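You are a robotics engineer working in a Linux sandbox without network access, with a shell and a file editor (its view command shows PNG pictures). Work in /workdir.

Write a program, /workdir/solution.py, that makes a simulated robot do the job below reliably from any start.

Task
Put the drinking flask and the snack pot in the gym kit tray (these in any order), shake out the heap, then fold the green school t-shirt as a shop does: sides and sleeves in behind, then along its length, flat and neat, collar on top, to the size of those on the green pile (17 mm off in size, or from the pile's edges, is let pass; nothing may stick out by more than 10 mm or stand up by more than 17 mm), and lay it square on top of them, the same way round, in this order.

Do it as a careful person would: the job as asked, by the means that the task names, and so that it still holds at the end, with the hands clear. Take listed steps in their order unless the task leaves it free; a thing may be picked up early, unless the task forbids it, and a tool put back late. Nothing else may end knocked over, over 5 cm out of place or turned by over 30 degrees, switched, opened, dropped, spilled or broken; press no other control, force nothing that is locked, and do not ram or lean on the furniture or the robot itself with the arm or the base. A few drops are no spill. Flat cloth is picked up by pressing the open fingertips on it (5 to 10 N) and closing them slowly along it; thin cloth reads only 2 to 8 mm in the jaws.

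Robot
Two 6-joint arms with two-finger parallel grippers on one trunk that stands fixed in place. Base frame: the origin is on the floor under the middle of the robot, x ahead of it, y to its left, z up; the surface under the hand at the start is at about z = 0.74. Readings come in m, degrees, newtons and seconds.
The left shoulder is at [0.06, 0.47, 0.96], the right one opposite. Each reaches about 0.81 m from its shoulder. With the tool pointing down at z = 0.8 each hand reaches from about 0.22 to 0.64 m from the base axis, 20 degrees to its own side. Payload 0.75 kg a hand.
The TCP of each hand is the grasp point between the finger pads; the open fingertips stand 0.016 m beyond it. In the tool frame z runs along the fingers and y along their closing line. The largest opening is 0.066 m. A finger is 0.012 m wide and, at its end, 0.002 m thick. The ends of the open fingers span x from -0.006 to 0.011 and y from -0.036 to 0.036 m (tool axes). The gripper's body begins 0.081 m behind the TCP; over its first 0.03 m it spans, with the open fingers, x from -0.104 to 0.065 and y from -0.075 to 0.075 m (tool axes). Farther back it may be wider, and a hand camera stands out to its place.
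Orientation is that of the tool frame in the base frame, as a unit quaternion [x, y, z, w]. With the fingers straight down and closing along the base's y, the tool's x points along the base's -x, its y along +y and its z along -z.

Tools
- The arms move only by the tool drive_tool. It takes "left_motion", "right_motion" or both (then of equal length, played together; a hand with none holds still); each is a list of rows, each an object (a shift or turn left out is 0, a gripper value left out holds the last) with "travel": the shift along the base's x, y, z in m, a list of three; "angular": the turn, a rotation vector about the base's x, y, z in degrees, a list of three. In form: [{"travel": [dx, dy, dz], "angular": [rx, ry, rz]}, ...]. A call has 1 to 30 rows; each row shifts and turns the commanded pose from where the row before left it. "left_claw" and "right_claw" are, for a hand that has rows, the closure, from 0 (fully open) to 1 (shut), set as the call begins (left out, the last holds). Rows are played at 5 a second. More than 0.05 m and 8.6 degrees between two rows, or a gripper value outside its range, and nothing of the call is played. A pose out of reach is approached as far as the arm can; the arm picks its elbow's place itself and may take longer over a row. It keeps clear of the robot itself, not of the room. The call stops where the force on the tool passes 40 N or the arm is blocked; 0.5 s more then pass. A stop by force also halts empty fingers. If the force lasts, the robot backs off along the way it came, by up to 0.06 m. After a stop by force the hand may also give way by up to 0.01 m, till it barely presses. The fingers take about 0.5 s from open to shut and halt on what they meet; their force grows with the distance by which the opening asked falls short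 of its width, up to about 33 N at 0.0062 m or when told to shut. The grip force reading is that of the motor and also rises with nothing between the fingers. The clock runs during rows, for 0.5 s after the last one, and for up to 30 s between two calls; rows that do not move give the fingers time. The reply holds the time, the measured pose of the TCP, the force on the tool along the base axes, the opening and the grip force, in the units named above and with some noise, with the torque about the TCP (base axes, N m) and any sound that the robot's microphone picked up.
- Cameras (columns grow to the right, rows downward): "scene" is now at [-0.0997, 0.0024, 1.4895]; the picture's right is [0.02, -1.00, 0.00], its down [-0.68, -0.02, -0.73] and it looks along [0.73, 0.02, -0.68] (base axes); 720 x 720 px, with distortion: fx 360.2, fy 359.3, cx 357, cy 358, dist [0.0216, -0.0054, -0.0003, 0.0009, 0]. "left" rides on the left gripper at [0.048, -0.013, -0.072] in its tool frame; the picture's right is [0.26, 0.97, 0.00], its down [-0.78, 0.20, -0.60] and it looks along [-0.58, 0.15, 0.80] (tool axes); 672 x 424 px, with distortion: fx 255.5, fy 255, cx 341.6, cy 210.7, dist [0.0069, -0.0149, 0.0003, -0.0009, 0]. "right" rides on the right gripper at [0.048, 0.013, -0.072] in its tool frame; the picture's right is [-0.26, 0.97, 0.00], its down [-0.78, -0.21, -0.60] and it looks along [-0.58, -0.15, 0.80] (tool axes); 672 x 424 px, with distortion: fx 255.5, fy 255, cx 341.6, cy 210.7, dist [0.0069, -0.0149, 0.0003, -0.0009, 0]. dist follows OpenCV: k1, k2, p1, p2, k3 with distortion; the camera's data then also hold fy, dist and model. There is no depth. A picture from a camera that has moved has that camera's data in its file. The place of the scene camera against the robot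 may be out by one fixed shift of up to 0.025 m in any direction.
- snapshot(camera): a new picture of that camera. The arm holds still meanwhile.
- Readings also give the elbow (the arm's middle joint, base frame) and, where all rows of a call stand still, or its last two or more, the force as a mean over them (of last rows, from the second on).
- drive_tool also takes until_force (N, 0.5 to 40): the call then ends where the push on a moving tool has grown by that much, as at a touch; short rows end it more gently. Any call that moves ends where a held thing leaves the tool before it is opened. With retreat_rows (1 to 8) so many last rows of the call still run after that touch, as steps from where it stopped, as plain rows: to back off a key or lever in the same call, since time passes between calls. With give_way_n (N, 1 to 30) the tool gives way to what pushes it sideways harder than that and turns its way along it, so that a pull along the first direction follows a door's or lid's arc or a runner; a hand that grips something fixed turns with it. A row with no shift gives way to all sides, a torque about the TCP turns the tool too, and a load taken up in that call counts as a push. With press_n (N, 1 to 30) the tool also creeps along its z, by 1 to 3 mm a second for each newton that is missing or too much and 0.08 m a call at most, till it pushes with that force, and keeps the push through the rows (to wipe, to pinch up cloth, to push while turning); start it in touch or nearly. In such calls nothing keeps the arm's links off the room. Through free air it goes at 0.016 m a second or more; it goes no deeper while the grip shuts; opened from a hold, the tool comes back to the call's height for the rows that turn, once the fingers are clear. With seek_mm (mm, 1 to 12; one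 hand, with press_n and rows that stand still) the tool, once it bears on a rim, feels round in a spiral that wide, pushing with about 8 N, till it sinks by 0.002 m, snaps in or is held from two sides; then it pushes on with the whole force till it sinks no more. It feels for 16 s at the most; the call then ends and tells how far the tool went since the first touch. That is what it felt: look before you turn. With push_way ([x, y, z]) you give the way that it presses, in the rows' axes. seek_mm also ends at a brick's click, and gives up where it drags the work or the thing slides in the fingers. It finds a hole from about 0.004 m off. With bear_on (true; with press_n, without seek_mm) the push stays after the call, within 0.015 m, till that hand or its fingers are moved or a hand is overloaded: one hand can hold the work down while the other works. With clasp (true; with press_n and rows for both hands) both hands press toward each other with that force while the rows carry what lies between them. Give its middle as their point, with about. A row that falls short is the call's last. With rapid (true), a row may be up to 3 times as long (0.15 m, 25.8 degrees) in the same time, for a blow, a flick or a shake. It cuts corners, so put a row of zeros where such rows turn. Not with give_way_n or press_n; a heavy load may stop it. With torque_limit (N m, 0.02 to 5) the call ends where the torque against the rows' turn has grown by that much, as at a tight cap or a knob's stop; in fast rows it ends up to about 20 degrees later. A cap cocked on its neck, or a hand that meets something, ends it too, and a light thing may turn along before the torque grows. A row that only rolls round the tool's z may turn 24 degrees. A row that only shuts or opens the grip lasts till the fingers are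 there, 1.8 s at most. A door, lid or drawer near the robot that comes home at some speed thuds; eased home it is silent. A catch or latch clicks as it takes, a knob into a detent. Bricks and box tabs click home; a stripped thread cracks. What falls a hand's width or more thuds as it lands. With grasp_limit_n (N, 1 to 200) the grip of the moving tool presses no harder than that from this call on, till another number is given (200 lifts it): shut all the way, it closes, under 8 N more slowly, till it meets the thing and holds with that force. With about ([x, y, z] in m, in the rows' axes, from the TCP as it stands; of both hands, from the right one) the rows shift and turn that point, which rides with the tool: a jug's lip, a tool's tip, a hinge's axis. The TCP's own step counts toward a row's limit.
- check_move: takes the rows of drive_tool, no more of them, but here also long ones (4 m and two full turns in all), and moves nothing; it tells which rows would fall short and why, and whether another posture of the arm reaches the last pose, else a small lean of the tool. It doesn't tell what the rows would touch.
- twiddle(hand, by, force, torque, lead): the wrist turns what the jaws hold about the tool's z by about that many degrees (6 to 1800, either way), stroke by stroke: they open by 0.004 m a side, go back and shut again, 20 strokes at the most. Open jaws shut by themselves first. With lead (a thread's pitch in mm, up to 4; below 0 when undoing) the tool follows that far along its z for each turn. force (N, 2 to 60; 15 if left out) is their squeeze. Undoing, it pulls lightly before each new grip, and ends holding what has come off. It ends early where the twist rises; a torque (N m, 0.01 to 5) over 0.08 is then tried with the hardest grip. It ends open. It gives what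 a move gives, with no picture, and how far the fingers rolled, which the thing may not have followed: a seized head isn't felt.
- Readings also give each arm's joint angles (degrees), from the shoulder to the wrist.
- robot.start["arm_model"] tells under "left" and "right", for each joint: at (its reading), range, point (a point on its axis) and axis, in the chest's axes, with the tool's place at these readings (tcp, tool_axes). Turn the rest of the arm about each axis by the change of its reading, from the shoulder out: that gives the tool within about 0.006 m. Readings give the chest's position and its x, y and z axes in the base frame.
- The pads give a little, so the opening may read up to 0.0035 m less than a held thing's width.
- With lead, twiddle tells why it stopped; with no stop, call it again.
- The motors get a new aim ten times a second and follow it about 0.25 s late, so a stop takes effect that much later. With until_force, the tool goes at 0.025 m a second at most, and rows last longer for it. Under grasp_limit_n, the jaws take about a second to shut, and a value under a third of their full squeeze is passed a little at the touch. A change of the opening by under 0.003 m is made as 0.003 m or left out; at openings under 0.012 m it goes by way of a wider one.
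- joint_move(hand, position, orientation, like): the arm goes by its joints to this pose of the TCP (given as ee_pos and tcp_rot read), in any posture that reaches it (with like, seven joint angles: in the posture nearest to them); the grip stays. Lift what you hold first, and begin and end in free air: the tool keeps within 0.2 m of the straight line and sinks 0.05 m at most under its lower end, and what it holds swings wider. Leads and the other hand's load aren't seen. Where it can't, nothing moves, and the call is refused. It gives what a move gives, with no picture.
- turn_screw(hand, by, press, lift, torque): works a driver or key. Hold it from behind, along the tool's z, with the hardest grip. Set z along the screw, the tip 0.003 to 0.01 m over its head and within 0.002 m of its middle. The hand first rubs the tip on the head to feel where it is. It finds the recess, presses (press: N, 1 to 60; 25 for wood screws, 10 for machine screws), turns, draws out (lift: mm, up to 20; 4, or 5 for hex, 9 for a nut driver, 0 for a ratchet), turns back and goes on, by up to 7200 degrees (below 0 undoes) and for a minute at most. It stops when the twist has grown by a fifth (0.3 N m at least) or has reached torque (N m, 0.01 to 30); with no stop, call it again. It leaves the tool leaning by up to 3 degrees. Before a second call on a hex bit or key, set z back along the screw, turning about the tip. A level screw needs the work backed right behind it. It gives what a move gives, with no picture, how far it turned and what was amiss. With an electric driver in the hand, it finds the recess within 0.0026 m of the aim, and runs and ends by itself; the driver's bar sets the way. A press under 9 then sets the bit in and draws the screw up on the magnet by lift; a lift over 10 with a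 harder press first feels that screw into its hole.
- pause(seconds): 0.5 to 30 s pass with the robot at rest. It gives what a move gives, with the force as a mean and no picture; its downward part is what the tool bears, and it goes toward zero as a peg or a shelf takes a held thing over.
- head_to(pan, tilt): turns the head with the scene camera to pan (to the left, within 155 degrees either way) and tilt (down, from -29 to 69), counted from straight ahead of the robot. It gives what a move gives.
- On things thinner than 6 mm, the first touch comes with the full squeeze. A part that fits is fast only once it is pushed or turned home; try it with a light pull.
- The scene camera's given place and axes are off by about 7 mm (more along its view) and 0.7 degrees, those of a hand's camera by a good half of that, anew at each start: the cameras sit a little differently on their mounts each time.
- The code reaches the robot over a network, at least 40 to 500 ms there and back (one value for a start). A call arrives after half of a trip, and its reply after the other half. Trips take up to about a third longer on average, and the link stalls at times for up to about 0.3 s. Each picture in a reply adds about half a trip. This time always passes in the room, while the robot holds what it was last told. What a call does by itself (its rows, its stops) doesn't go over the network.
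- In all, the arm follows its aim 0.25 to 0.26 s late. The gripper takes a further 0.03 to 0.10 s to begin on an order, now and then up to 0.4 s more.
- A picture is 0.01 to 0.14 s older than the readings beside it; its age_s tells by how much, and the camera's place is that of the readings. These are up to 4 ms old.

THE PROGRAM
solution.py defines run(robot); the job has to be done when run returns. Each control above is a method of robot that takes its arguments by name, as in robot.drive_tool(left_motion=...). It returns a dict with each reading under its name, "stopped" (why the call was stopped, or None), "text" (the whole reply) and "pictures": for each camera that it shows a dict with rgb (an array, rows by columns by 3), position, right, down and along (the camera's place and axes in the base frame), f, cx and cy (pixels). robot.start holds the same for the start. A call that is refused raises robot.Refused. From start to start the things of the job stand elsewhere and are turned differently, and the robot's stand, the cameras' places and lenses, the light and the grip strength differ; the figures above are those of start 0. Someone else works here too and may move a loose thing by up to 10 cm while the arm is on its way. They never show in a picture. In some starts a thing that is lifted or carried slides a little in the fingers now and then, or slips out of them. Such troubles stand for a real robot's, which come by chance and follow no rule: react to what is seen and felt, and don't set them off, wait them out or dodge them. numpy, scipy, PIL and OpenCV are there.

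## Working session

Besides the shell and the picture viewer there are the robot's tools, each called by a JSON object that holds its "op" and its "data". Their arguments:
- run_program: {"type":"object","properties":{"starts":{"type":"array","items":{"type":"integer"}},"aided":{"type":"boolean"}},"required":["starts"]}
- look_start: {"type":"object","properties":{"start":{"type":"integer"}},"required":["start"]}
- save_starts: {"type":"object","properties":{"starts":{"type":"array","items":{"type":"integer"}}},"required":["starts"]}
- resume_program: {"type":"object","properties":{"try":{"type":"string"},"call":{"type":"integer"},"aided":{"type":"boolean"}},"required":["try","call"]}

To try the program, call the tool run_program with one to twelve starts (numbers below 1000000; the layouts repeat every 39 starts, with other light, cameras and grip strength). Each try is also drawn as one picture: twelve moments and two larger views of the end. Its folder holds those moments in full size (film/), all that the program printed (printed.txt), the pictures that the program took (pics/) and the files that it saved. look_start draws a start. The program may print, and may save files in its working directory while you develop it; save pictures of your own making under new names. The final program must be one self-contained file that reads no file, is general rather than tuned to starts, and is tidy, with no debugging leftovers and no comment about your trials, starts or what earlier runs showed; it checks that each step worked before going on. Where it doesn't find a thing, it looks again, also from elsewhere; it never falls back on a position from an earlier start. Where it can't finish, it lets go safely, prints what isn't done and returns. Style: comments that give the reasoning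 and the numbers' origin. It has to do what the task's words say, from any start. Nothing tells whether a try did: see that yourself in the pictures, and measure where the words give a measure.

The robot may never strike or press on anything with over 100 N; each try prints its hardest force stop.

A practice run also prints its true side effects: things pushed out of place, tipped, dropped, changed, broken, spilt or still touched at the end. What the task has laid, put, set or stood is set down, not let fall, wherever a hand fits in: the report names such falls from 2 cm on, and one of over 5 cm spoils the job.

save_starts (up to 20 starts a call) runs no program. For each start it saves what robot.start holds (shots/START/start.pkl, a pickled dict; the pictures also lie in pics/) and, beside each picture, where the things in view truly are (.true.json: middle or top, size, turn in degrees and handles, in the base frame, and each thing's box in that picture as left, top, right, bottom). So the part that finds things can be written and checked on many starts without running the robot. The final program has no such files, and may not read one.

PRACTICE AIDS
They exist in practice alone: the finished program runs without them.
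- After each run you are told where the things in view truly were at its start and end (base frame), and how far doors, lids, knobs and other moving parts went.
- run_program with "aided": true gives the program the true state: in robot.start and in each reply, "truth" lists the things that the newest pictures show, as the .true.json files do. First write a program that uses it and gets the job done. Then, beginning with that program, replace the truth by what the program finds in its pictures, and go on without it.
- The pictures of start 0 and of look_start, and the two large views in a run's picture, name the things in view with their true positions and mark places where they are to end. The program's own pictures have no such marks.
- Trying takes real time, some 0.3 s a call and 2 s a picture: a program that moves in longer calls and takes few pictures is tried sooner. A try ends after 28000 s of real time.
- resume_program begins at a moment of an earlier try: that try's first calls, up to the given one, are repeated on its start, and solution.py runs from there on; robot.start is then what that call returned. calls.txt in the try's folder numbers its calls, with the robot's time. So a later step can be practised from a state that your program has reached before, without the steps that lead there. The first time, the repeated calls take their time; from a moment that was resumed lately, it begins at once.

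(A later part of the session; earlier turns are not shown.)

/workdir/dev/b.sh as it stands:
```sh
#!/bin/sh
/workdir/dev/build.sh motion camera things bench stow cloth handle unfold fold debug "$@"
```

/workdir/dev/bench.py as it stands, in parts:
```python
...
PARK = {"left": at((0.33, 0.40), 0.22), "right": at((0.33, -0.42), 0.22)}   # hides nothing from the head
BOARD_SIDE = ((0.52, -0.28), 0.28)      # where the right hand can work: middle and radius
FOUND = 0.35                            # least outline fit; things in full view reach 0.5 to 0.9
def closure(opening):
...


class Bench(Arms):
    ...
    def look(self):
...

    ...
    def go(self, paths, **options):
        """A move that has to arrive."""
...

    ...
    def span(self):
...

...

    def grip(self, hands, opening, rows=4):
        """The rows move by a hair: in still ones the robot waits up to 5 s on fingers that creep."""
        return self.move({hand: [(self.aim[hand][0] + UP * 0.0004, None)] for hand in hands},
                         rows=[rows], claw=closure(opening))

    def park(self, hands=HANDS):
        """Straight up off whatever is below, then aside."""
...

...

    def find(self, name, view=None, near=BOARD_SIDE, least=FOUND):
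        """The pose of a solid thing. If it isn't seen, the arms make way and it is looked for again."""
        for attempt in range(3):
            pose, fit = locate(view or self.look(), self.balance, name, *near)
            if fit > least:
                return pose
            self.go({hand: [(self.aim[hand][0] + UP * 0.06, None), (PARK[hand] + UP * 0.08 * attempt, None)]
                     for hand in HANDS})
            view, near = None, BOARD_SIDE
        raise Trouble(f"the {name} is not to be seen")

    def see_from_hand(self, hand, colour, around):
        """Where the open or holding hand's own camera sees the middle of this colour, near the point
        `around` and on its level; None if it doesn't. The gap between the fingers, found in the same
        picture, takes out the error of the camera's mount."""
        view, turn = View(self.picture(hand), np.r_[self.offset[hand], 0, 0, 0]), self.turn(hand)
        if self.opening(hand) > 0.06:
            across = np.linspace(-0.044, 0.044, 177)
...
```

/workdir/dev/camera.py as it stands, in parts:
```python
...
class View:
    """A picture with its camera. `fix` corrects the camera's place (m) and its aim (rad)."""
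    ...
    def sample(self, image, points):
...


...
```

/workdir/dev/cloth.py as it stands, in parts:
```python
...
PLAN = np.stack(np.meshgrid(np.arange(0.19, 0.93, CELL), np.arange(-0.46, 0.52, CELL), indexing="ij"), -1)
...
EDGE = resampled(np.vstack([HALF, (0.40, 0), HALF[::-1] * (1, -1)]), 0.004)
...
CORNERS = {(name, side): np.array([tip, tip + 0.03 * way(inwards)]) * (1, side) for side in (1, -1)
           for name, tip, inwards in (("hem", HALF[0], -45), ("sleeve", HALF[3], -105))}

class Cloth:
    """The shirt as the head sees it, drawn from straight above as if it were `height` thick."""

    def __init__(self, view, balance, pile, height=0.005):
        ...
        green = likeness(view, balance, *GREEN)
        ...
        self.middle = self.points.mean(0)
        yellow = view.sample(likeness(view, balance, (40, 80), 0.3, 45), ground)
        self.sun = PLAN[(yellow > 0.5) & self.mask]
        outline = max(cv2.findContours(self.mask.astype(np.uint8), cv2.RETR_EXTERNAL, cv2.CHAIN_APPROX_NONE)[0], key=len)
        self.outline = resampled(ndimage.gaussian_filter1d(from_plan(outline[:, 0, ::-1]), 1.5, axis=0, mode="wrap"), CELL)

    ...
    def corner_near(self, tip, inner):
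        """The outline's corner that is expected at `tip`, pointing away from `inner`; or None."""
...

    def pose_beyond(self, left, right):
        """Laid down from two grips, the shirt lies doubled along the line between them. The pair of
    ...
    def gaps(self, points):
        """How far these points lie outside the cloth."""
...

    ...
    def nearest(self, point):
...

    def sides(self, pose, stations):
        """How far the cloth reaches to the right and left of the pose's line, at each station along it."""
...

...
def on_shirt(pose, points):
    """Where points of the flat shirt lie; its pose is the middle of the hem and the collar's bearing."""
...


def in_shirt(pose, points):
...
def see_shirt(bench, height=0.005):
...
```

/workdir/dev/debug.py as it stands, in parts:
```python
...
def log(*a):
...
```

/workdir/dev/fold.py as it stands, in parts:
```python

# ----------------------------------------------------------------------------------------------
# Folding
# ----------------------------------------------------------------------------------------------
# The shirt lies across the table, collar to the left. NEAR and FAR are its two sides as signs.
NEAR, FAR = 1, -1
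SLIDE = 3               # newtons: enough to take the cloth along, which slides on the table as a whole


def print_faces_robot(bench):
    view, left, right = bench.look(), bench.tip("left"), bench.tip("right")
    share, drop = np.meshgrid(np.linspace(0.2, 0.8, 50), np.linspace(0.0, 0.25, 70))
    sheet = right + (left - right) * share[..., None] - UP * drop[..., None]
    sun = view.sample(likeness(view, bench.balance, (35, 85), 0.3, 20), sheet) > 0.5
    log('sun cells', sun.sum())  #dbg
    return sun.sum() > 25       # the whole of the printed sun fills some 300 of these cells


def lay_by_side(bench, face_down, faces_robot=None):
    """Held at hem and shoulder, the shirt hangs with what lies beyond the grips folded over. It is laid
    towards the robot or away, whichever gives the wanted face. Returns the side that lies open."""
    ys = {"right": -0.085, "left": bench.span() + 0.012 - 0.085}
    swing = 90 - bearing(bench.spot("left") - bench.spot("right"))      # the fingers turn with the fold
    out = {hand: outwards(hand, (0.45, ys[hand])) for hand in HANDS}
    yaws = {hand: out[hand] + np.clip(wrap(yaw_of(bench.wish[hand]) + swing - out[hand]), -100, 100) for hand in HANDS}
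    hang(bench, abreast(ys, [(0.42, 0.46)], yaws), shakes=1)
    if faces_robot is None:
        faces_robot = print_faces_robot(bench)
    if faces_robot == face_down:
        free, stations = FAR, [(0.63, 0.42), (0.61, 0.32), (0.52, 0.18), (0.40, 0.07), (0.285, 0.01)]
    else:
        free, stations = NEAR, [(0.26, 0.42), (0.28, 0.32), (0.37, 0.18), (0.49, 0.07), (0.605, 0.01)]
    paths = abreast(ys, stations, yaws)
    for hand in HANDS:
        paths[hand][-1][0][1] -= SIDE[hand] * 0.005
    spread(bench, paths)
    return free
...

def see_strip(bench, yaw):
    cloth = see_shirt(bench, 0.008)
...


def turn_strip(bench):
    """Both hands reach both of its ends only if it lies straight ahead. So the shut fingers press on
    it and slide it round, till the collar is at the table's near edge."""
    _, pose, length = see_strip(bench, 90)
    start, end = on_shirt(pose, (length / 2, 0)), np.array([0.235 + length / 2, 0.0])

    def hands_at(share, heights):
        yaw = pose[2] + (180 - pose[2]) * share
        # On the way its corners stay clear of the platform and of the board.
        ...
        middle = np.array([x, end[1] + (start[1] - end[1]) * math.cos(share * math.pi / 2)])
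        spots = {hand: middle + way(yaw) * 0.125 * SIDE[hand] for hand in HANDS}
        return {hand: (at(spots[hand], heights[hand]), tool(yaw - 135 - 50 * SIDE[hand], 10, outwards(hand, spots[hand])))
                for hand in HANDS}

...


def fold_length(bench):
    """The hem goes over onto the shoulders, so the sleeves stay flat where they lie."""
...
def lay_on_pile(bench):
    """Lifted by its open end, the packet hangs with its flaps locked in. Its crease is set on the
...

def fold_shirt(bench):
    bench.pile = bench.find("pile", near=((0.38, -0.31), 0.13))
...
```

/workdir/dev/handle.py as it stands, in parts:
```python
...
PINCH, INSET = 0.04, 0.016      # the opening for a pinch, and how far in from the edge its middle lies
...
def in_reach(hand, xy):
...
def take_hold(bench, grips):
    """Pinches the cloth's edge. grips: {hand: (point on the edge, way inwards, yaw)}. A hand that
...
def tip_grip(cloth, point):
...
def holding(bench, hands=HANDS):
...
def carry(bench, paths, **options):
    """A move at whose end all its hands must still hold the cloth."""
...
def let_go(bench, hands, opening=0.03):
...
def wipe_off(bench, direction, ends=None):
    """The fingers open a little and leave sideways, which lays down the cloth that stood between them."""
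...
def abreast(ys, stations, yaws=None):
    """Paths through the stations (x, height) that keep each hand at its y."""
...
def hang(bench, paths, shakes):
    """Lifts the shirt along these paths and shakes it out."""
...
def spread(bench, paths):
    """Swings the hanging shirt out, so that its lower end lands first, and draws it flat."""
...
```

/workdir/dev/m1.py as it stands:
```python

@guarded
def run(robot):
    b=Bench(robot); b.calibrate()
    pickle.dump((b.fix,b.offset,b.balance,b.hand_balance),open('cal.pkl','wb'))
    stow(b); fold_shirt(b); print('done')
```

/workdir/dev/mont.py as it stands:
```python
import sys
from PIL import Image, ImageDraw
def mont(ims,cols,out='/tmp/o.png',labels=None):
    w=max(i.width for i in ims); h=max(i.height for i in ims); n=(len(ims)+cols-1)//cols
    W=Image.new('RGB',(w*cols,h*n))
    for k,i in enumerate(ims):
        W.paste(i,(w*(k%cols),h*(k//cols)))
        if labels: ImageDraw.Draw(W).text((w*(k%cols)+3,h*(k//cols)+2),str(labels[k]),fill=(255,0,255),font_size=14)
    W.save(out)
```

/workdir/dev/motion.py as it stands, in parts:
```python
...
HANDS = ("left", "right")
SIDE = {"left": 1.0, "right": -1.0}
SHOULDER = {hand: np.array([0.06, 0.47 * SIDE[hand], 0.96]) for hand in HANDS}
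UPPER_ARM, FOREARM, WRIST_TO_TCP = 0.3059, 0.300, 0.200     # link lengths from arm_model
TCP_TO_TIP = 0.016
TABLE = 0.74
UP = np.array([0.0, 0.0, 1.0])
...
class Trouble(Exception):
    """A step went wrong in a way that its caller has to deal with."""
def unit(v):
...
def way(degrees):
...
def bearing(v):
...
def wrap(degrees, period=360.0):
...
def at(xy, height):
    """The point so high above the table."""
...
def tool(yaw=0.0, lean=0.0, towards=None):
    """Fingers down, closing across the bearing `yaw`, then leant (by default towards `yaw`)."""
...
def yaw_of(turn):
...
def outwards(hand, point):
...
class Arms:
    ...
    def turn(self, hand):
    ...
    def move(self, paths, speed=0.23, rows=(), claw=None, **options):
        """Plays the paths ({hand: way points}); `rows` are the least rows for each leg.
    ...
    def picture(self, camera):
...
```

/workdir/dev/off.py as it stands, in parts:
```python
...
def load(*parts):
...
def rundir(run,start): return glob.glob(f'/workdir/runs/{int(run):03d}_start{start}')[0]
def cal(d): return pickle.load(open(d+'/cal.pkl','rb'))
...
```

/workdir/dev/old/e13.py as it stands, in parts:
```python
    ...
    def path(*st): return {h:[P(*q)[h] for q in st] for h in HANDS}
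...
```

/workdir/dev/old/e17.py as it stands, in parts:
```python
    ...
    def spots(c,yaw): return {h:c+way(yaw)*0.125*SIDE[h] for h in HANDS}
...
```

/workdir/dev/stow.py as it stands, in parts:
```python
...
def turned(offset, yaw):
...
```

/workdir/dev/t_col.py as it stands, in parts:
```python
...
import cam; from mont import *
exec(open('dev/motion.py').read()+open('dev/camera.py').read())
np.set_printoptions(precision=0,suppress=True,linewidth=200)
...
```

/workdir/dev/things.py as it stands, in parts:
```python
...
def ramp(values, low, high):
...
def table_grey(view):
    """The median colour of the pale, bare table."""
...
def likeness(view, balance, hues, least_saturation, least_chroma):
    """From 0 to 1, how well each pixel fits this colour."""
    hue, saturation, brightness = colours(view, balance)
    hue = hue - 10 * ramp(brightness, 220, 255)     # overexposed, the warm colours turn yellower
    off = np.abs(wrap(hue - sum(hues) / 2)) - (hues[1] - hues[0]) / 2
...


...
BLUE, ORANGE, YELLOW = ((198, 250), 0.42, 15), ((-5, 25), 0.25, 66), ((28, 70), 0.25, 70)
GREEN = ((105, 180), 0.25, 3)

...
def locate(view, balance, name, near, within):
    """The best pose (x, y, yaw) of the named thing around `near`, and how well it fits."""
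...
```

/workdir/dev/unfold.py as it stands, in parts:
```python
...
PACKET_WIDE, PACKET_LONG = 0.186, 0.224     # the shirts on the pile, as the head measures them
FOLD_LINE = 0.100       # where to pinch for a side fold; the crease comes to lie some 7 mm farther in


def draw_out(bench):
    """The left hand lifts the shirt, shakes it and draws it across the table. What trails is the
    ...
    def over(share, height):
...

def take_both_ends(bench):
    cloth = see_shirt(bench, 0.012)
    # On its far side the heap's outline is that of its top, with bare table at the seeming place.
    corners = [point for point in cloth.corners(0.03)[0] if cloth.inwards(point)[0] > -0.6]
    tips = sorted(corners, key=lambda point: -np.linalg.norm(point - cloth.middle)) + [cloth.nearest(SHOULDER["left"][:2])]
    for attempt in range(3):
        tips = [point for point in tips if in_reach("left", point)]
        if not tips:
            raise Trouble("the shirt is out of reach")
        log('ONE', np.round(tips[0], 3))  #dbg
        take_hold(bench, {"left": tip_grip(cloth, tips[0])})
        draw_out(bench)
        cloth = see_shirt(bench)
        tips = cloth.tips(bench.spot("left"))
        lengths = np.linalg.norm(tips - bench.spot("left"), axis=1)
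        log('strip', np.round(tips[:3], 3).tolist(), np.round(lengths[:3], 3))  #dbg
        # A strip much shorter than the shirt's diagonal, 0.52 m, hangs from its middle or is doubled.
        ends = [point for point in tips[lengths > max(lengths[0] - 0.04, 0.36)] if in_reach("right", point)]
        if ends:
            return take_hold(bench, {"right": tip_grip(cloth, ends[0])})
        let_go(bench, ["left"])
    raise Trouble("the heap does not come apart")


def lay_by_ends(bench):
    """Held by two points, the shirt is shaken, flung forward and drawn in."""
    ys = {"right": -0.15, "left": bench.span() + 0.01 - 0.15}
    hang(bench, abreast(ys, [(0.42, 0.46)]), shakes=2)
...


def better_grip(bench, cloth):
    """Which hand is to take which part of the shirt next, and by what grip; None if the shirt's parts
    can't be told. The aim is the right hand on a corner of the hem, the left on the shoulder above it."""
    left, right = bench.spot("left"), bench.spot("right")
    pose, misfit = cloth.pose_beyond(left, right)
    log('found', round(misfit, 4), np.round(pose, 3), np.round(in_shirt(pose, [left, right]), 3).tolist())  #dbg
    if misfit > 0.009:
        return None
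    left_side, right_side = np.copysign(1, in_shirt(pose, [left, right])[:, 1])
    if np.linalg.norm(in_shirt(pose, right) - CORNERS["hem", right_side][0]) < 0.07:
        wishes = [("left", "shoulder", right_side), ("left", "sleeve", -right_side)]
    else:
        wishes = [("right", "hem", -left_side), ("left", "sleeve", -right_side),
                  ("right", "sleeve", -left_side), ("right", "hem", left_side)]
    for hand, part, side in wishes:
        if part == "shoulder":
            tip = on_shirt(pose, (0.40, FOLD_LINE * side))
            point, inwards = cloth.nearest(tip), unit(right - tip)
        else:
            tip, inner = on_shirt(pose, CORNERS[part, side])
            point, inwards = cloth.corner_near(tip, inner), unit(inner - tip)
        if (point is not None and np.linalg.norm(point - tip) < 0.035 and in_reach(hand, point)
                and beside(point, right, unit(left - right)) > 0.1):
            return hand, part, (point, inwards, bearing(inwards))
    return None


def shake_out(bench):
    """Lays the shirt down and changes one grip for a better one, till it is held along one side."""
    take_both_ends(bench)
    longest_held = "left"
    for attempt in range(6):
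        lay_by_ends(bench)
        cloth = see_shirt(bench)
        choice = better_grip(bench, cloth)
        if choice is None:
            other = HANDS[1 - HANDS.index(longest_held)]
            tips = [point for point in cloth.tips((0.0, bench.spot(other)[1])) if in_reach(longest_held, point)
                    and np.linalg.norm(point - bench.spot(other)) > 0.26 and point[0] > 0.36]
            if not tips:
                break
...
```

View /tmp/o.png

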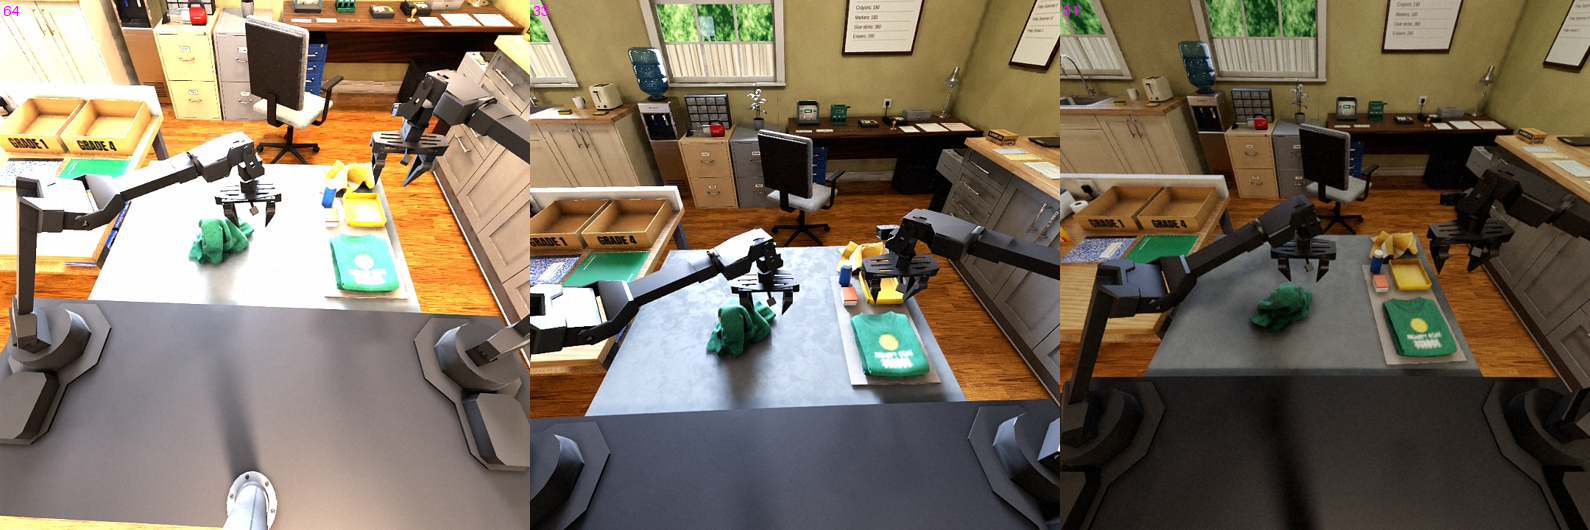

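```bash
cd /workdir; python3 - <<'E'
import sys; sys.path.insert(0,'/workdir/dev')
from off import *
d=rundir('024','46'); P=pickle.load(open(d+'/pics.pkl','rb'))
for p in P[-3:]:
    t=[x for x in p['truth'] if x['name']=='green school t-shirt'][0]; print(p['file'],t['own_corners'],t['neck'],np.round(p['reply']['left_ee_pos'],3),np.round(p['reply']['right_ee_pos'],3))
a=Image.open(d+'/pics/077_scene.png').crop((120,90,520,420)).resize((800,660),Image.LANCZOS)
b=Image.open(d+'/pics/067_scene.png').crop((200,350,480,530)).resize((840,540),Image.LANCZOS)
c=Image.open(d+'/pics/082_scene.png').crop((200,350,480,530)).resize((840,540),Image.LANCZOS)
o=Image.new('RGB',(1640,1080)); o.paste(a); o.paste(b,(800,0)); o.paste(c,(800,540)); o.save('/tmp/o.png')
E
ls runs/024_start46/film
```

```text
067_scene.png [[0.492, -0.04, 0.751], [0.263, -0.165, 0.764], [0.523, -0.028, 0.743], [0.335, 0.25, 0.741]] [0.392, 0.199, 0.742] [0.297 0.27  0.781] [ 0.257 -0.151  0.781]
077_scene.png [[0.457, 0.164, 1.105], [0.429, -0.095, 1.187], [0.46, 0.2, 1.087], [0.344, 0.244, 0.966]] [0.401, 0.283, 1.097] [0.409 0.26  1.203] [ 0.406 -0.098  1.202]
082_scene.png [[0.384, 0.15, 0.763], [0.293, -0.091, 0.764], [0.409, 0.195, 0.767], [0.463, 0.164, 0.741]] [0.379, 0.288, 0.742] [0.325 0.358 0.903] [ 0.323 -0.322  0.907]
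00_0s.png
01_10s.png
02_18s.png
03_32s.png
04_47s.png
05_52s.png
06_58s.png
07_71s.png
08_84s.png
09_98s.png
10_112s.png
11_120s.png
```

View /tmp/o.png

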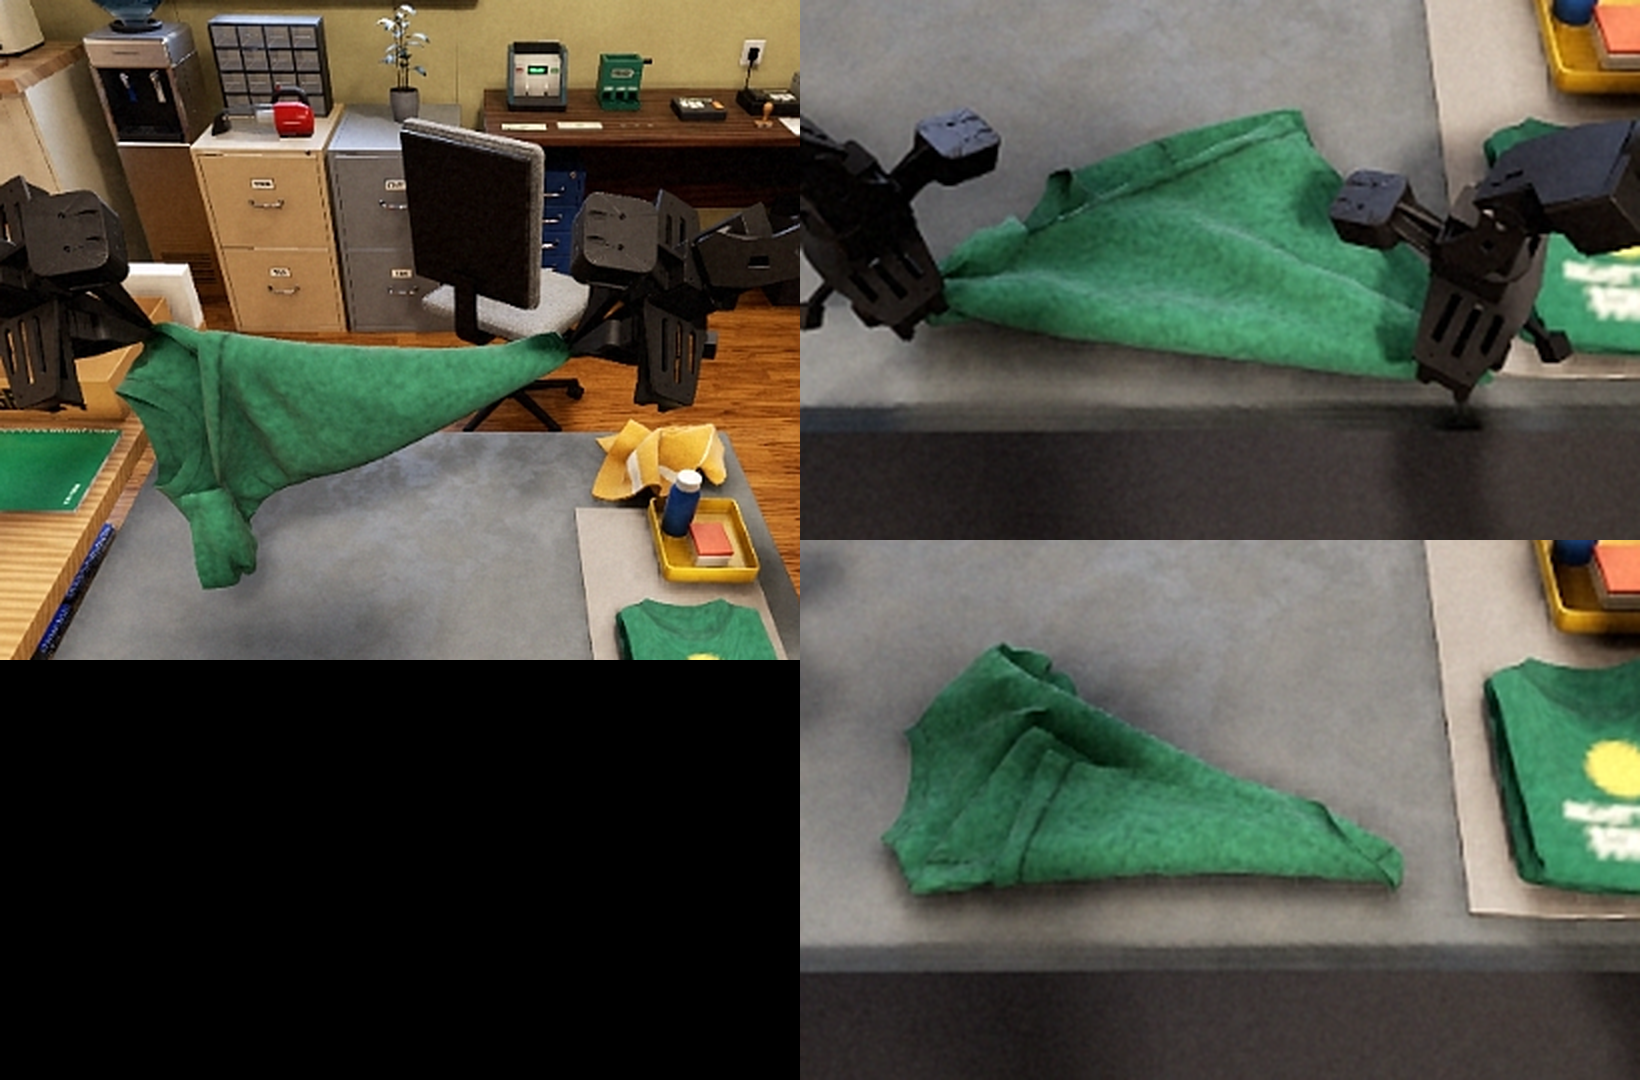

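```bash
cd /workdir; grep -a -i -H 'strip' runs/*/log.txt | grep -v Trace | cut -c6-170 | head -50; sed -n 30,50p runs/024_start46/calls.txt | cut -c1-200
```

```text
008_start39/log.txt:strip 0.473
008_start42/log.txt:strip 0.443
008_start43/log.txt:strip 0.473
008_start51/log.txt:strip 0.457
008_start53/log.txt:strip 0.44
008_start58/log.txt:strip 0.479
008_start74/log.txt:strip 0.374
008_start74/log.txt:strip 0.44
012_start39/log.txt:strip 0.466
012_start40/log.txt:strip 0.43
012_start40/log.txt:strip 0.418
012_start40/log.txt:strip 0.426
012_start42/log.txt:strip 0.443
012_start43/log.txt:strip 0.47
012_start58/log.txt:strip 0.475
012_start74/log.txt:strip 0.379
012_start74/log.txt:strip 0.346
012_start74/log.txt:strip 0.429
015_start40/log.txt:strip 0.43
015_start43/log.txt:strip 0.473
017_start43/log.txt:STRIP [-0.583 -0.157] [-0.274  0.088] hem -0.582 -0.159 0.049
019_start43/log.txt:STRIP [-0.098 -0.434] [ 0.321 -0.265] hem -0.433 -0.269
020_start43/log.txt:STRIP [-0.047 -0.432] [ 0.375 -0.262] hem -0.349
021_start43/log.txt:STRIP [-0.179 -0.46 ] [ 0.24  -0.281] [0.419 0.179] [-0.455 -0.285]
022_start43/log.txt:STRIP [-0.179 -0.459] [ 0.24  -0.281] [0.419 0.179] [-0.455 -0.285]
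023_start43/log.txt:STRIP [-0.098 -0.434] [ 0.321 -0.265] [0.418 0.169]
023_start43/log.txt:[   8|190.8] turn_strip   L [0.346 0.239 0.786] e=[-1  0  6] l=9 F=[ 0 -1  3] w=0.0 R [ 0.349 -0.011  0.784] e=[ 0 -1  4] l=10 F=[1 2 3] w=0.0
023_start43/log.txt:[  14|192.0] turn_strip   L [0.347 0.239 0.753] e=[-1 -1  5] l=9 F=[ 0 -1  4] w=0.0 R [ 0.35  -0.011  0.753] e=[ 0 -2  3] l=11 F=[1 2 4] w=0.0
023_start43/log.txt:[  24|193.4] turn_strip   L [0.347 0.239 0.748] e=[-1 -1  0] l=9 F=[ 0 -1  4] w=0.0 R [ 0.35  -0.011  0.744] e=[ 0 -2 -6] l=10 F=[-2 -2  4] w=0.0
023_start43/log.txt:[  92|200.1] turn_strip   L [ 0.349 -0.033  0.744] e=[ 3  3 -1] l=11 F=[-5 11  6] w=0.0 R [ 0.591 -0.018  0.746] e=[-3  5  5] l=31 F=[-12  -8   8
023_start43/log.txt:[ 107|203.8] turn_strip   L [0.329 0.218 0.894] e=[-1 -2 -6] l=14 F=[ 6 -6 -3] w=0.0 R [ 0.33 -0.28  0.9 ] e=[0 0 0] l=15 F=[ 6  4 -1] w=0.0
023_start43/log.txt:STRIP [ 0.25  -0.134] [0.67  0.034] [0.42  0.168] [-0.124  0.027]
024_start46/log.txt:strip [[0.545, 0.006], [0.373, -0.001]] [0.448 0.396]
30 40.4 s drive_tool
31 40.4 s snapshot
32 42.2 s drive_tool
33 44.4 s drive_tool
34 46.6 s drive_tool
35 48.2 s drive_tool
36 49.3 s drive_tool
37 51.7 s drive_tool
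38 51.8 s snapshot
39 52.4 s snapshot
40 52.7 s snapshot
41 55.4 s drive_tool
42 56.6 s drive_tool
43 58.2 s drive_tool
44 61.2 s drive_tool
45 64.5 s drive_tool
46 66.8 s drive_tool
47 71.4 s drive_tool
48 71.5 s snapshot
49 75.2 s drive_tool
50 76.2 s drive_tool
```

```bash
cd /workdir/dev; cp -r /workdir/dev /tmp/dev_024; python3 - <<'E'
import re
def sub(f,a,b,n=1):
    s=open(f).read(); assert s.count(a)>=1,(f,a); open(f,'w').write(s.replace(a,b) if n==0 else s.replace(a,b,n))
def between(f,a,b,new):
    s=open(f).read(); i=s.index(a); j=s.index(b,i) if b else len(s); open(f,'w').write(s[:i]+new+s[j:])

between('unfold.py','def take_both_ends','def lay_by_ends','''def take_both_ends(bench):
    """Goes from tip to trailing tip till the shirt's whole diagonal lies between the two."""
    cloth = see_shirt(bench, 0.012)
    # On its far side the heap's outline is that of its top, with bare table at the seeming place.
    corners = [point for point in cloth.corners(0.03)[0] if cloth.inwards(point)[0] > -0.6]
    tips = sorted(corners, key=lambda point: -np.linalg.norm(point - cloth.middle)) + [cloth.nearest(SHOULDER["left"][:2])]
    # Drawn out and less the grip, the diagonal measures 0.47 m. From a shoulder it is 0.45 m, but a
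    # trailing tip is hardly ever a shoulder.
    for enough in (0.462, 0.44, 0.43, 0.42):
        tips = [point for point in tips if in_reach("left", point)]
        if not tips:
            raise Trouble("the shirt is out of reach")
        log('ONE', np.round(tips[0], 3))  #dbg
        take_hold(bench, {"left": tip_grip(cloth, tips[0])})
        draw_out(bench)
        cloth = see_shirt(bench)
        tips = cloth.tips(bench.spot("left"))
        lengths = np.linalg.norm(tips - bench.spot("left"), axis=1)
        log('strip', np.round(tips[:3], 3).tolist(), np.round(lengths[:3], 3))  #dbg
        ends = [point for point in tips[lengths > enough] if in_reach("right", point)]
        if ends:
            return take_hold(bench, {"right": tip_grip(cloth, ends[0])})
        let_go(bench, ["left"])
    raise Trouble("the heap does not come apart")


''')
between('unfold.py','def better_grip',None,'''def better_grip(bench, cloth):
    """Which hand is to take which part of the shirt next, and by what grip. Held by its diagonal,
    the shirt lies doubled, and the shoulder above the held hem corner sticks out. Held by both
    sleeves, it lies open with the hem away from the robot."""
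    left, right = bench.spot("left"), bench.spot("right")
    pose, misfit = cloth.pose_beyond(left, right)
    held = dict(zip(HANDS, in_shirt(pose, [left, right])))
    log('found', round(misfit, 4), np.round(pose, 3), np.round(in_shirt(pose, [left, right]), 3).tolist())  #dbg
    low, high = sorted(HANDS, key=lambda hand: held[hand][0])
    if held[low][0] < 0.09:
        side = np.sign(held[low][1])
        hand, part, tip = high, "shoulder", on_shirt(pose, (0.382, SHOULDER_GRIP * side))
        point, inwards = cloth.nearest(tip), unit(bench.spot(low) - tip)
        # If the other half reaches over the new line between the hands, it may stay hung over it.
        line = unit(held[high] - held[low])
        shoulder, hem = (abs(wrap(bearing(spot - held[low]) - bearing(line)))
                         for spot in (in_shirt(pose, tip), CORNERS["hem", -side][0]))
        log('clear', round(shoulder - hem))  #dbg
        safe = shoulder > hem
    else:
        tip, inner = on_shirt(pose, CORNERS["hem", np.sign(held["left"][1])])
        hand, part, point, inwards = "left", "hem", cloth.corner_near(tip, inner), unit(inner - tip)
        safe = point is not None and held[low][0] > 0.2
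    if misfit > 0.011 or not safe or np.linalg.norm(point - tip) > 0.035 or not in_reach(hand, point):
        raise Trouble("the shirt does not fall open")
    return hand, part, (point, inwards, bearing(inwards))


def shake_out(bench):
    """Ends with the shirt held along one side. Returns the hand at the hem and the one at the shoulder."""
    take_both_ends(bench)
    for attempt in range(3):
        lay_by_ends(bench)
        hand, part, grip = better_grip(bench, see_shirt(bench))
        log('NEXT', hand, part, np.round(grip[0], 3))  #dbg
        let_go(bench, [hand])
        take_hold(bench, {hand: grip})
        if part == "shoulder":
            return OTHER[hand], hand
    raise Trouble("the shirt does not fall open")
''')
sub('unfold.py','''7 mm farther in
''','''7 mm farther in
SHOULDER_GRIP = 0.135   # from the middle line to the first grip on a shoulder, just inside its seam
''')
sub('motion.py','''SIDE = {"left": 1.0, "right": -1.0}
''','''SIDE = {"left": 1.0, "right": -1.0}
OTHER = {"left": "right", "right": "left"}
''')

between('fold.py','# The shirt lies across','def see_strip','''# The shirt lies across the table, its collar at either hand. NEAR and FAR are its two sides as signs.
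NEAR, FAR = 1, -1
SLIDE = 3               # newtons: enough to take the cloth along, which slides on the table as a whole


def print_faces_robot(bench):
    view, left, right = bench.look(), bench.tip("left"), bench.tip("right")
    share, drop = np.meshgrid(np.linspace(-0.2, 1.2, 100), np.linspace(-0.05, 0.40, 90))
    sheet = right + (left - right) * share[..., None] - UP * drop[..., None]
    cells = printed(view.sample(likeness(view, bench.balance, *GREEN), sheet), view.sample(view.rgb, sheet)).sum()
    log('print cells', cells)  #dbg
    return cells > 40       # the sun alone fills some 150 of these cells


def lay_by_side(bench, collar_hand, face_down, faces_robot=None):
    """Held at hem and shoulder, the shirt hangs with what lies beyond the grips folded over. It is laid
    towards the robot or away, whichever gives the wanted face. Returns the side that lies open."""
    ys = {"right": -0.095, "left": bench.span() + 0.012 - 0.095}
    swing = 90 - bearing(bench.spot("left") - bench.spot("right"))      # the fingers turn with the fold
    out = {hand: outwards(hand, (0.45, ys[hand])) for hand in HANDS}
    yaws = {hand: out[hand] + np.clip(wrap(yaw_of(bench.wish[hand]) + swing - out[hand]), -100, 100) for hand in HANDS}
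    hang(bench, abreast(ys, [(0.42, 0.46)], yaws), shakes=1)
    if faces_robot is None:
        faces_robot = print_faces_robot(bench)
    if faces_robot == face_down:
        free, stations = FAR, [(0.63, 0.42), (0.61, 0.32), (0.52, 0.18), (0.40, 0.07), (0.28, 0.01)]
    else:
        free, stations = NEAR, [(0.26, 0.42), (0.28, 0.32), (0.37, 0.18), (0.49, 0.07), (0.605, 0.01)]
    paths = abreast(ys, stations, yaws)
    for hand in HANDS:
        paths[hand][-1][0][1] -= SIDE[hand] * 0.005
    if free == FAR and collar_hand == "right":      # laid askew, the far sleeve comes within its reach
        for (tip, _), shift in zip(paths["left"][2:], (0.02, 0.045, 0.06)):
            tip[:2] += (shift, -shift / 12)
    spread(bench, paths)
    return free


def first_side(bench, hem_hand, collar_hand):
    """Lifted face up by a fold line, the shirt lets that side and its sleeve drop behind it. It ends
    face down with them on top. Returns its picture, its pose, its open side and where the crease is."""
    face_down, faces_robot, held = False, None, SHOULDER_GRIP
    for attempt in range(6):
        free = lay_by_side(bench, collar_hand, face_down, faces_robot)
        side = free * SIDE[collar_hand]
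        hem, yaw = bench.spot(hem_hand), bearing(bench.spot(collar_hand) - bench.spot(hem_hand))
        wipe_off(bench, np.array([free, 0.0]))
        cloth, edge = see_shirt(bench), EDGE[EDGE[:, 1] * side > 0.03 - FOLD_LINE]
        pose = cloth.fit(np.r_[hem + turned((-0.015, held * side), yaw), yaw], edge)
        astray = np.mean(np.abs(cloth.gaps(on_shirt(pose, edge))) > 0.012)
        crease = (cloth.sides(pose, np.linspace(0.03, 0.36, 7)) * -side).max(1)
        log('FLAT', face_down, free, np.round(pose, 3).tolist(), 'astray', round(astray, 2), 'crease', np.round(crease, 3), 'print', len(cloth.print))  #dbg
        if astray > 0.45:
            raise Trouble("the shirt does not lie flat")
        face_down = len(cloth.print) < 150      # of some 2000 cells, if it lies face up
        if face_down and astray < 0.2 and np.abs(crease - PACKET_WIDE / 2).max() < 0.02:
            return cloth, pose, side, np.median(crease)
        grips = {}
        for hand, end, sense in ((hem_hand, 0.0, 1), (collar_hand, 0.40, -1)):
            inwards = way(pose[2]) * sense
            line = on_shirt(pose, (end, FOLD_LINE * side)) + np.arange(-0.03, 0.04, 0.001)[:, None] * inwards
            grips[hand] = (line[np.argmax(cloth.gaps(line) < 0)], inwards, bearing(inwards))
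        take_hold(bench, grips)
        face_down, faces_robot, held = not face_down, face_down == (free == NEAR), FOLD_LINE
    raise Trouble("the first side does not fold")


def second_side(bench, hands, cloth, pose, side, crease):
    """Turns the open side over by the hem's corner and the sleeve's tip. The fingers close across the
    fold, so that the cloth has only to bend at their ends, not to twist."""
    out, grips = way(pose[2] + 90) * side, {}
    for hand, part in zip(hands, ("hem", "sleeve")):
        tip, inner = on_shirt(pose, CORNERS[part, side])
        corner = cloth.corner_near(tip, inner)
        if corner is None:
            raise Trouble(f"the {part} is not where it should be")
        log('SIDE2', np.round(in_shirt(pose, corner), 3))  #dbg
        grips[hand] = (corner, unit(inner - tip), pose[2])
    take_hold(bench, grips)
    paths = {}
    for hand in HANDS:
        # What comes over ends at the point where the inner finger came down.
        start = bench.spot(hand)
        beyond = (start - pose[:2]) @ out - (PACKET_WIDE - crease)
        reach = beyond - PINCH / 2
        paths[hand] = [(at(start - out * (beyond + reach) * share, rise * reach + above), None) for share, rise, above in
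                       ((0.15, 0.45, 0.025), (0.5, 0.75, 0.025), (0.85, 0.4, 0.016), (1, 0, 0.012))]
    carry(bench, paths, speed=0.13, rows=[2, 3, 3, 2])
    bench.look()  #dbg
    wipe_off(bench, -out, {hand: (PARK[hand], tool(-30 * SIDE[hand])) for hand in HANDS})


''')
sub('fold.py','def turn_strip(bench):','def turn_strip(bench, collar_hand):')
sub('fold.py','    _, pose, length = see_strip(bench, 90)','    sense = SIDE[collar_hand]\n    _, pose, length = see_strip(bench, 90 * sense)')
sub('fold.py','(180 - pose[2]) * share','(180 * sense - pose[2]) * share')
sub('fold.py','way(yaw) * 0.125 * SIDE[hand]','way(yaw) * 0.125 * sense * SIDE[hand]')
sub('fold.py','''tool(yaw - 135 - 50 * SIDE[hand], 10, outwards(hand, spots[hand])))
                for hand in HANDS}''','''
                       tool(yaw - 135 * sense - 50 * SIDE[hand], 10, outwards(hand, spots[hand]))) for hand in HANDS}''')
sub('fold.py','heights[hand]), \n','heights[hand]),\n')
between('fold.py','def fold_shirt',None,'')
s=open('fold.py').read().rstrip()+'\n'; open('fold.py','w').write(s)

sub('cloth.py','''        yellow = view.sample(likeness(view, balance, (40, 80), 0.3, 45), ground)
        self.sun = PLAN[(yellow > 0.5) & self.mask]
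''','''        self.print = PLAN[printed(self.green, self.rgb) & self.mask]
''')
sub('cloth.py','''class Cloth:''','''def printed(green, rgb):
    """The yellow sun and the white letters: holes in the green that hold far more red than it does."""
    cloth = green > 0.5
    red = rgb[..., 0].astype(float)
    return ndimage.binary_fill_holes(cloth) & ~cloth & (red > min(2 * np.median(np.r_[red[cloth], 0]) + 20, 235))


class Cloth:''')
sub('things.py','GREEN = ((105, 180), 0.25, 3)','GREEN = ((105, 186), 0.25, 3)       # overexposed, it turns cyan')
sub('things.py','''    hue = hue - 10 * ramp(brightness, 220, 255)     # overexposed, the warm colours turn yellower''','''    hue = hue - 10 * ramp(brightness, 220, 255)     # overexposed, the warm colours turn yellower''')

between('bench.py','    def find(','    def see_from_hand','''    def hand_view(self, hand):
        return View(self.picture(hand), np.r_[self.offset[hand], 0, 0, 0])

    def find(self, name, view=None, near=BOARD_SIDE, least=FOUND):
        """The pose of a solid thing. What the head misses, hidden or washed out by the light, the right
        hand's camera looks for too. Then the arms move, and both look again."""
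        for station in (at((0.50, -0.28), 0.17), PARK["right"], at((0.46, -0.15), 0.2), None):
            view = view or self.look()
            pose, fit = locate(view, self.balance, name, *near)
            if fit > least:
                return pose
            close = self.hand_view("right")
            pose, fit = locate(close, self.hand_balance, name, *near)
            if fit > FOUND:
                # That camera's aim is out by some degrees; the tray, seen by both, tells how much.
                (here, first), (there, second) = (locate(*camera, "tray", *BOARD_SIDE)
                                                  for camera in ((view, self.balance), (close, self.hand_balance)))
                agreed = min(first, second) > FOUND and np.linalg.norm(here[:2] - there[:2]) < 0.04
                return pose + (here - there) * agreed
            if station is not None:
                self.go({hand: [(self.aim[hand][0] + UP * 0.05, None), end]
                         for hand, end in zip(HANDS, ((PARK["left"], tool()), (station, tool(0, 10))))})
            view, near = None, BOARD_SIDE
        raise Trouble(f"the {name} is not to be seen")

''')
sub('bench.py','view, turn = View(self.picture(hand), np.r_[self.offset[hand], 0, 0, 0]), self.turn(hand)','view, turn = self.hand_view(hand), self.turn(hand)')
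sub('bench.py','''    def grip(self, hands, opening, rows=4):
        """The rows move by a hair: in still ones the robot waits up to 5 s on fingers that creep."""
        return self.move({hand: [(self.aim[hand][0] + UP * 0.0004, None)] for hand in hands},
                         rows=[rows], claw=closure(opening))''','''    def grip(self, hands, opening, rows=4):
        """The rows move by a hair: in still ones the robot waits up to 5 s on fingers that creep."""
        return self.move({hand: [(self.aim[hand][0] - UP * 0.0011 * (1 - row % 2), None) for row in range(rows)]
                          for hand in hands}, claw=closure(opening))''')
open('job.py','w').write('''

# ----------------------------------------------------------------------------------------------
# The job
# ----------------------------------------------------------------------------------------------
def lay_aside(bench):
    """Whatever cloth is held comes down on the bare table; then the hands let go and make way."""
    held = holding(bench)
    if held:
        shift = np.array([0, max(-0.08 - min(bench.spot(hand)[1] for hand in held), 0), 0])
        ends = {hand: np.clip(bench.tip(hand) + shift, (0.28, -1, 0), (0.55, 0.42, 2)) for hand in held}
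        bench.move({hand: [(np.maximum(ends[hand], (0, -1, TABLE + 0.1)), None), (at(ends[hand], 0.03), None)] for hand in held})
    let_go(bench, HANDS)
    bench.park()


def fold_shirt(bench, attempts):
    for attempt in range(attempts):
        try:
            bench.pile = bench.find("pile", near=((0.38, -0.31), 0.13))
            pickle.dump(bench.pile, open('pile.pkl', 'wb'))  #dbg
            hands = shake_out(bench)
            second_side(bench, hands, *first_side(bench, *hands))
            bench.late = True  #dbg
            turn_strip(bench, hands[1])
            fold_length(bench)
            lay_on_pile(bench)
            return
        except Trouble as trouble:
            print(f"Starting again: {trouble}.")
            log('TROUBLE', trouble)  #dbg
            if hasattr(bench, 'late'): raise  #dbg
            lay_aside(bench)
    raise Trouble("the shirt would not fold")
''')
E
sed -i 's/unfold fold debug/unfold fold job debug/' b.sh; sed -i 's/fold_shirt(b)/fold_shirt(b,2)/' m1.py; ./b.sh m1; cd /tmp/t; cat > t1.py <<'E'
import sys; sys.path.insert(0,'/workdir/dev')
from off import *
ns=load('motion','camera','things','bench','stow','cloth'); globals().update(ns)
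# hand camera fallback on start pictures
for s in (44,64,0,1,2,3,31,33):
    P=pickle.load(open(f'/workdir/shots/{s}/start.pkl','rb')); v=View(P['pictures']['right']); g=table_grey(v)
    T=json.load(open(f'/workdir/shots/{s}/pics/000_right.true.json')); T=T if isinstance(T,list) else T['things']
    o=''
    for n,N in (('pot','snack pot'),('tray','gym kit tray'),('flask','drinking flask')):
        p,q=locate(v,g,n,*BOARD_SIDE); t=[x for x in T if x['name']==N]
        o+=f" {n} q={q:.2f} {np.round((p[:2]-t[0]['centre'][:2])*1000) if t else '-'}"
    print(s,np.round(P['right_ee_pos'],2),g,o)
d=rundir('024','44'); fix,off,bal,hb=cal(d)[:4]; v=View(picture(d+'/pics/008_scene.png'),fix)
for n in ('pile','tray','flask'): print(n,locate(v,bal,n,*(((0.38,-0.31),0.13) if n=='pile' else BOARD_SIDE)))
c=Cloth(v,bal,None); print(c.area,c.middle,len(c.print))
# print cells on all earlier scene pictures of flat shirts
for run,s in (('015',43),('017',43),('018',43),('012',39),('012',58),('024',46)):
    d=rundir(run,s); fix,off,bal,hb=cal(d)[:4]; o=[]
    for p in pickle.load(open(d+'/pics.pkl','rb')):
        if 'scene' not in p['file']: continue
        t=[x for x in p['truth'] if x['name']=='green school t-shirt']
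        v=View(picture(d+'/pics/'+p['file']),fix)
        if t and t[0]['top_z']>1.1 and min(p['reply'][h+'_ee_pos'][2] for h in HANDS)>1.1:
            L,R=(np.array(p['reply'][h+'_ee_pos']) for h in HANDS)
            share, drop = np.meshgrid(np.linspace(-0.2, 1.2, 100), np.linspace(-0.05, 0.40, 90)); sheet = R + (L - R) * share[..., None] - UP * drop[..., None]
            o.append((p['file'][:3],'hang',int(printed(view.sample(likeness(view, bal, *GREEN), sheet), view.sample(view.rgb, sheet)).sum()) if (view:=v) else 0))
        elif t and t[0]['lies_open']>0.55:
            o.append((p['file'][:3],t[0]['lies_open'],len(Cloth(v,bal,np.array([.38,-.31,0])).print)))
    print(run,s,o)
E
python3 t1.py
```

```text
44 [ 0.33 -0.26  1.09] [166.  160.5 152.5]  pot q=0.91 [ 20. -17.] tray q=0.56 - flask q=0.65 [ 28. -20.]
64 [ 0.42 -0.3   1.05] [212. 225. 234.]  pot q=0.84 [ 4. -0.] tray q=0.59 [11.  3.] flask q=0.46 [10.  8.]
0 [ 0.43 -0.4   1.03] [163. 166. 170.]  pot q=0.01 [ 175. -171.] tray q=0.80 [ -4. -21.] flask q=0.00 [-438.  -72.]
1 [ 0.4  -0.3   1.04] [179. 177. 182.]  pot q=0.88 [ 4. 10.] tray q=0.75 [-2.  8.] flask q=0.58 [12.  9.]
2 [ 0.31 -0.28  1.09] [177. 159. 151.]  pot q=0.90 [ 9. -0.] tray q=0.84 - flask q=0.57 [15.  1.]
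3 [ 0.36 -0.28  1.11] [155. 152. 146.]  pot q=0.56 [21. -7.] tray q=0.45 [ 18. -11.] flask q=0.60 [32. -5.]
31 [ 0.31 -0.29  1.11] [162. 152. 138.]  pot q=0.86 [ 9. -1.] tray q=0.73 - flask q=0.59 [16. -4.]
33 [ 0.34 -0.24  1.02] [186. 194. 205.]  pot q=0.59 [-19.  -3.] tray q=0.49 [-19.  -2.] flask q=0.49 [-20.  -6.]
pile (array([ 0.36445507, -0.29818958, -0.49408257]), np.float64(0.419756546819945))
tray (array([ 0.60227385, -0.35208228, -0.42514587]), np.float64(0.682493974149082))
flask (array([ 0.65050184, -0.22531115, 21.65673797]), np.float64(0.3160418653821744))
0.027951999999999998 [0.45524528 0.14689267] 0
015 43 [('063', 0.67, 1434), ('075', 0.64, 0), ('085', 'hang', 0), ('098', 'hang', 333), ('101', 0.74, 0), ('104', 0.77, 0)]
017 43 [('069', 0.67, 1441), ('072', 0.7, 1405), ('088', 'hang', 246), ('091', 0.73, 0), ('097', 0.66, 0)]
018 43 [('069', 0.67, 1441), ('079', 'hang', 1), ('084', 0.8, 0), ('093', 'hang', 0), ('098', 0.73, 309), ('106', 'hang', 207), ('110', 0.73, 0)]
012 39 [('061', 0.65, 125), ('073', 'hang', 0), ('091', 'hang', 288)]
012 58 [('062', 0.7, 1411), ('074', 'hang', 0), ('076', 0.56, 7), ('078', 0.58, 0), ('081', 0.58, 0), ('091', 'hang', 0)]
024 46 [('077', 'hang', 0)]
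```

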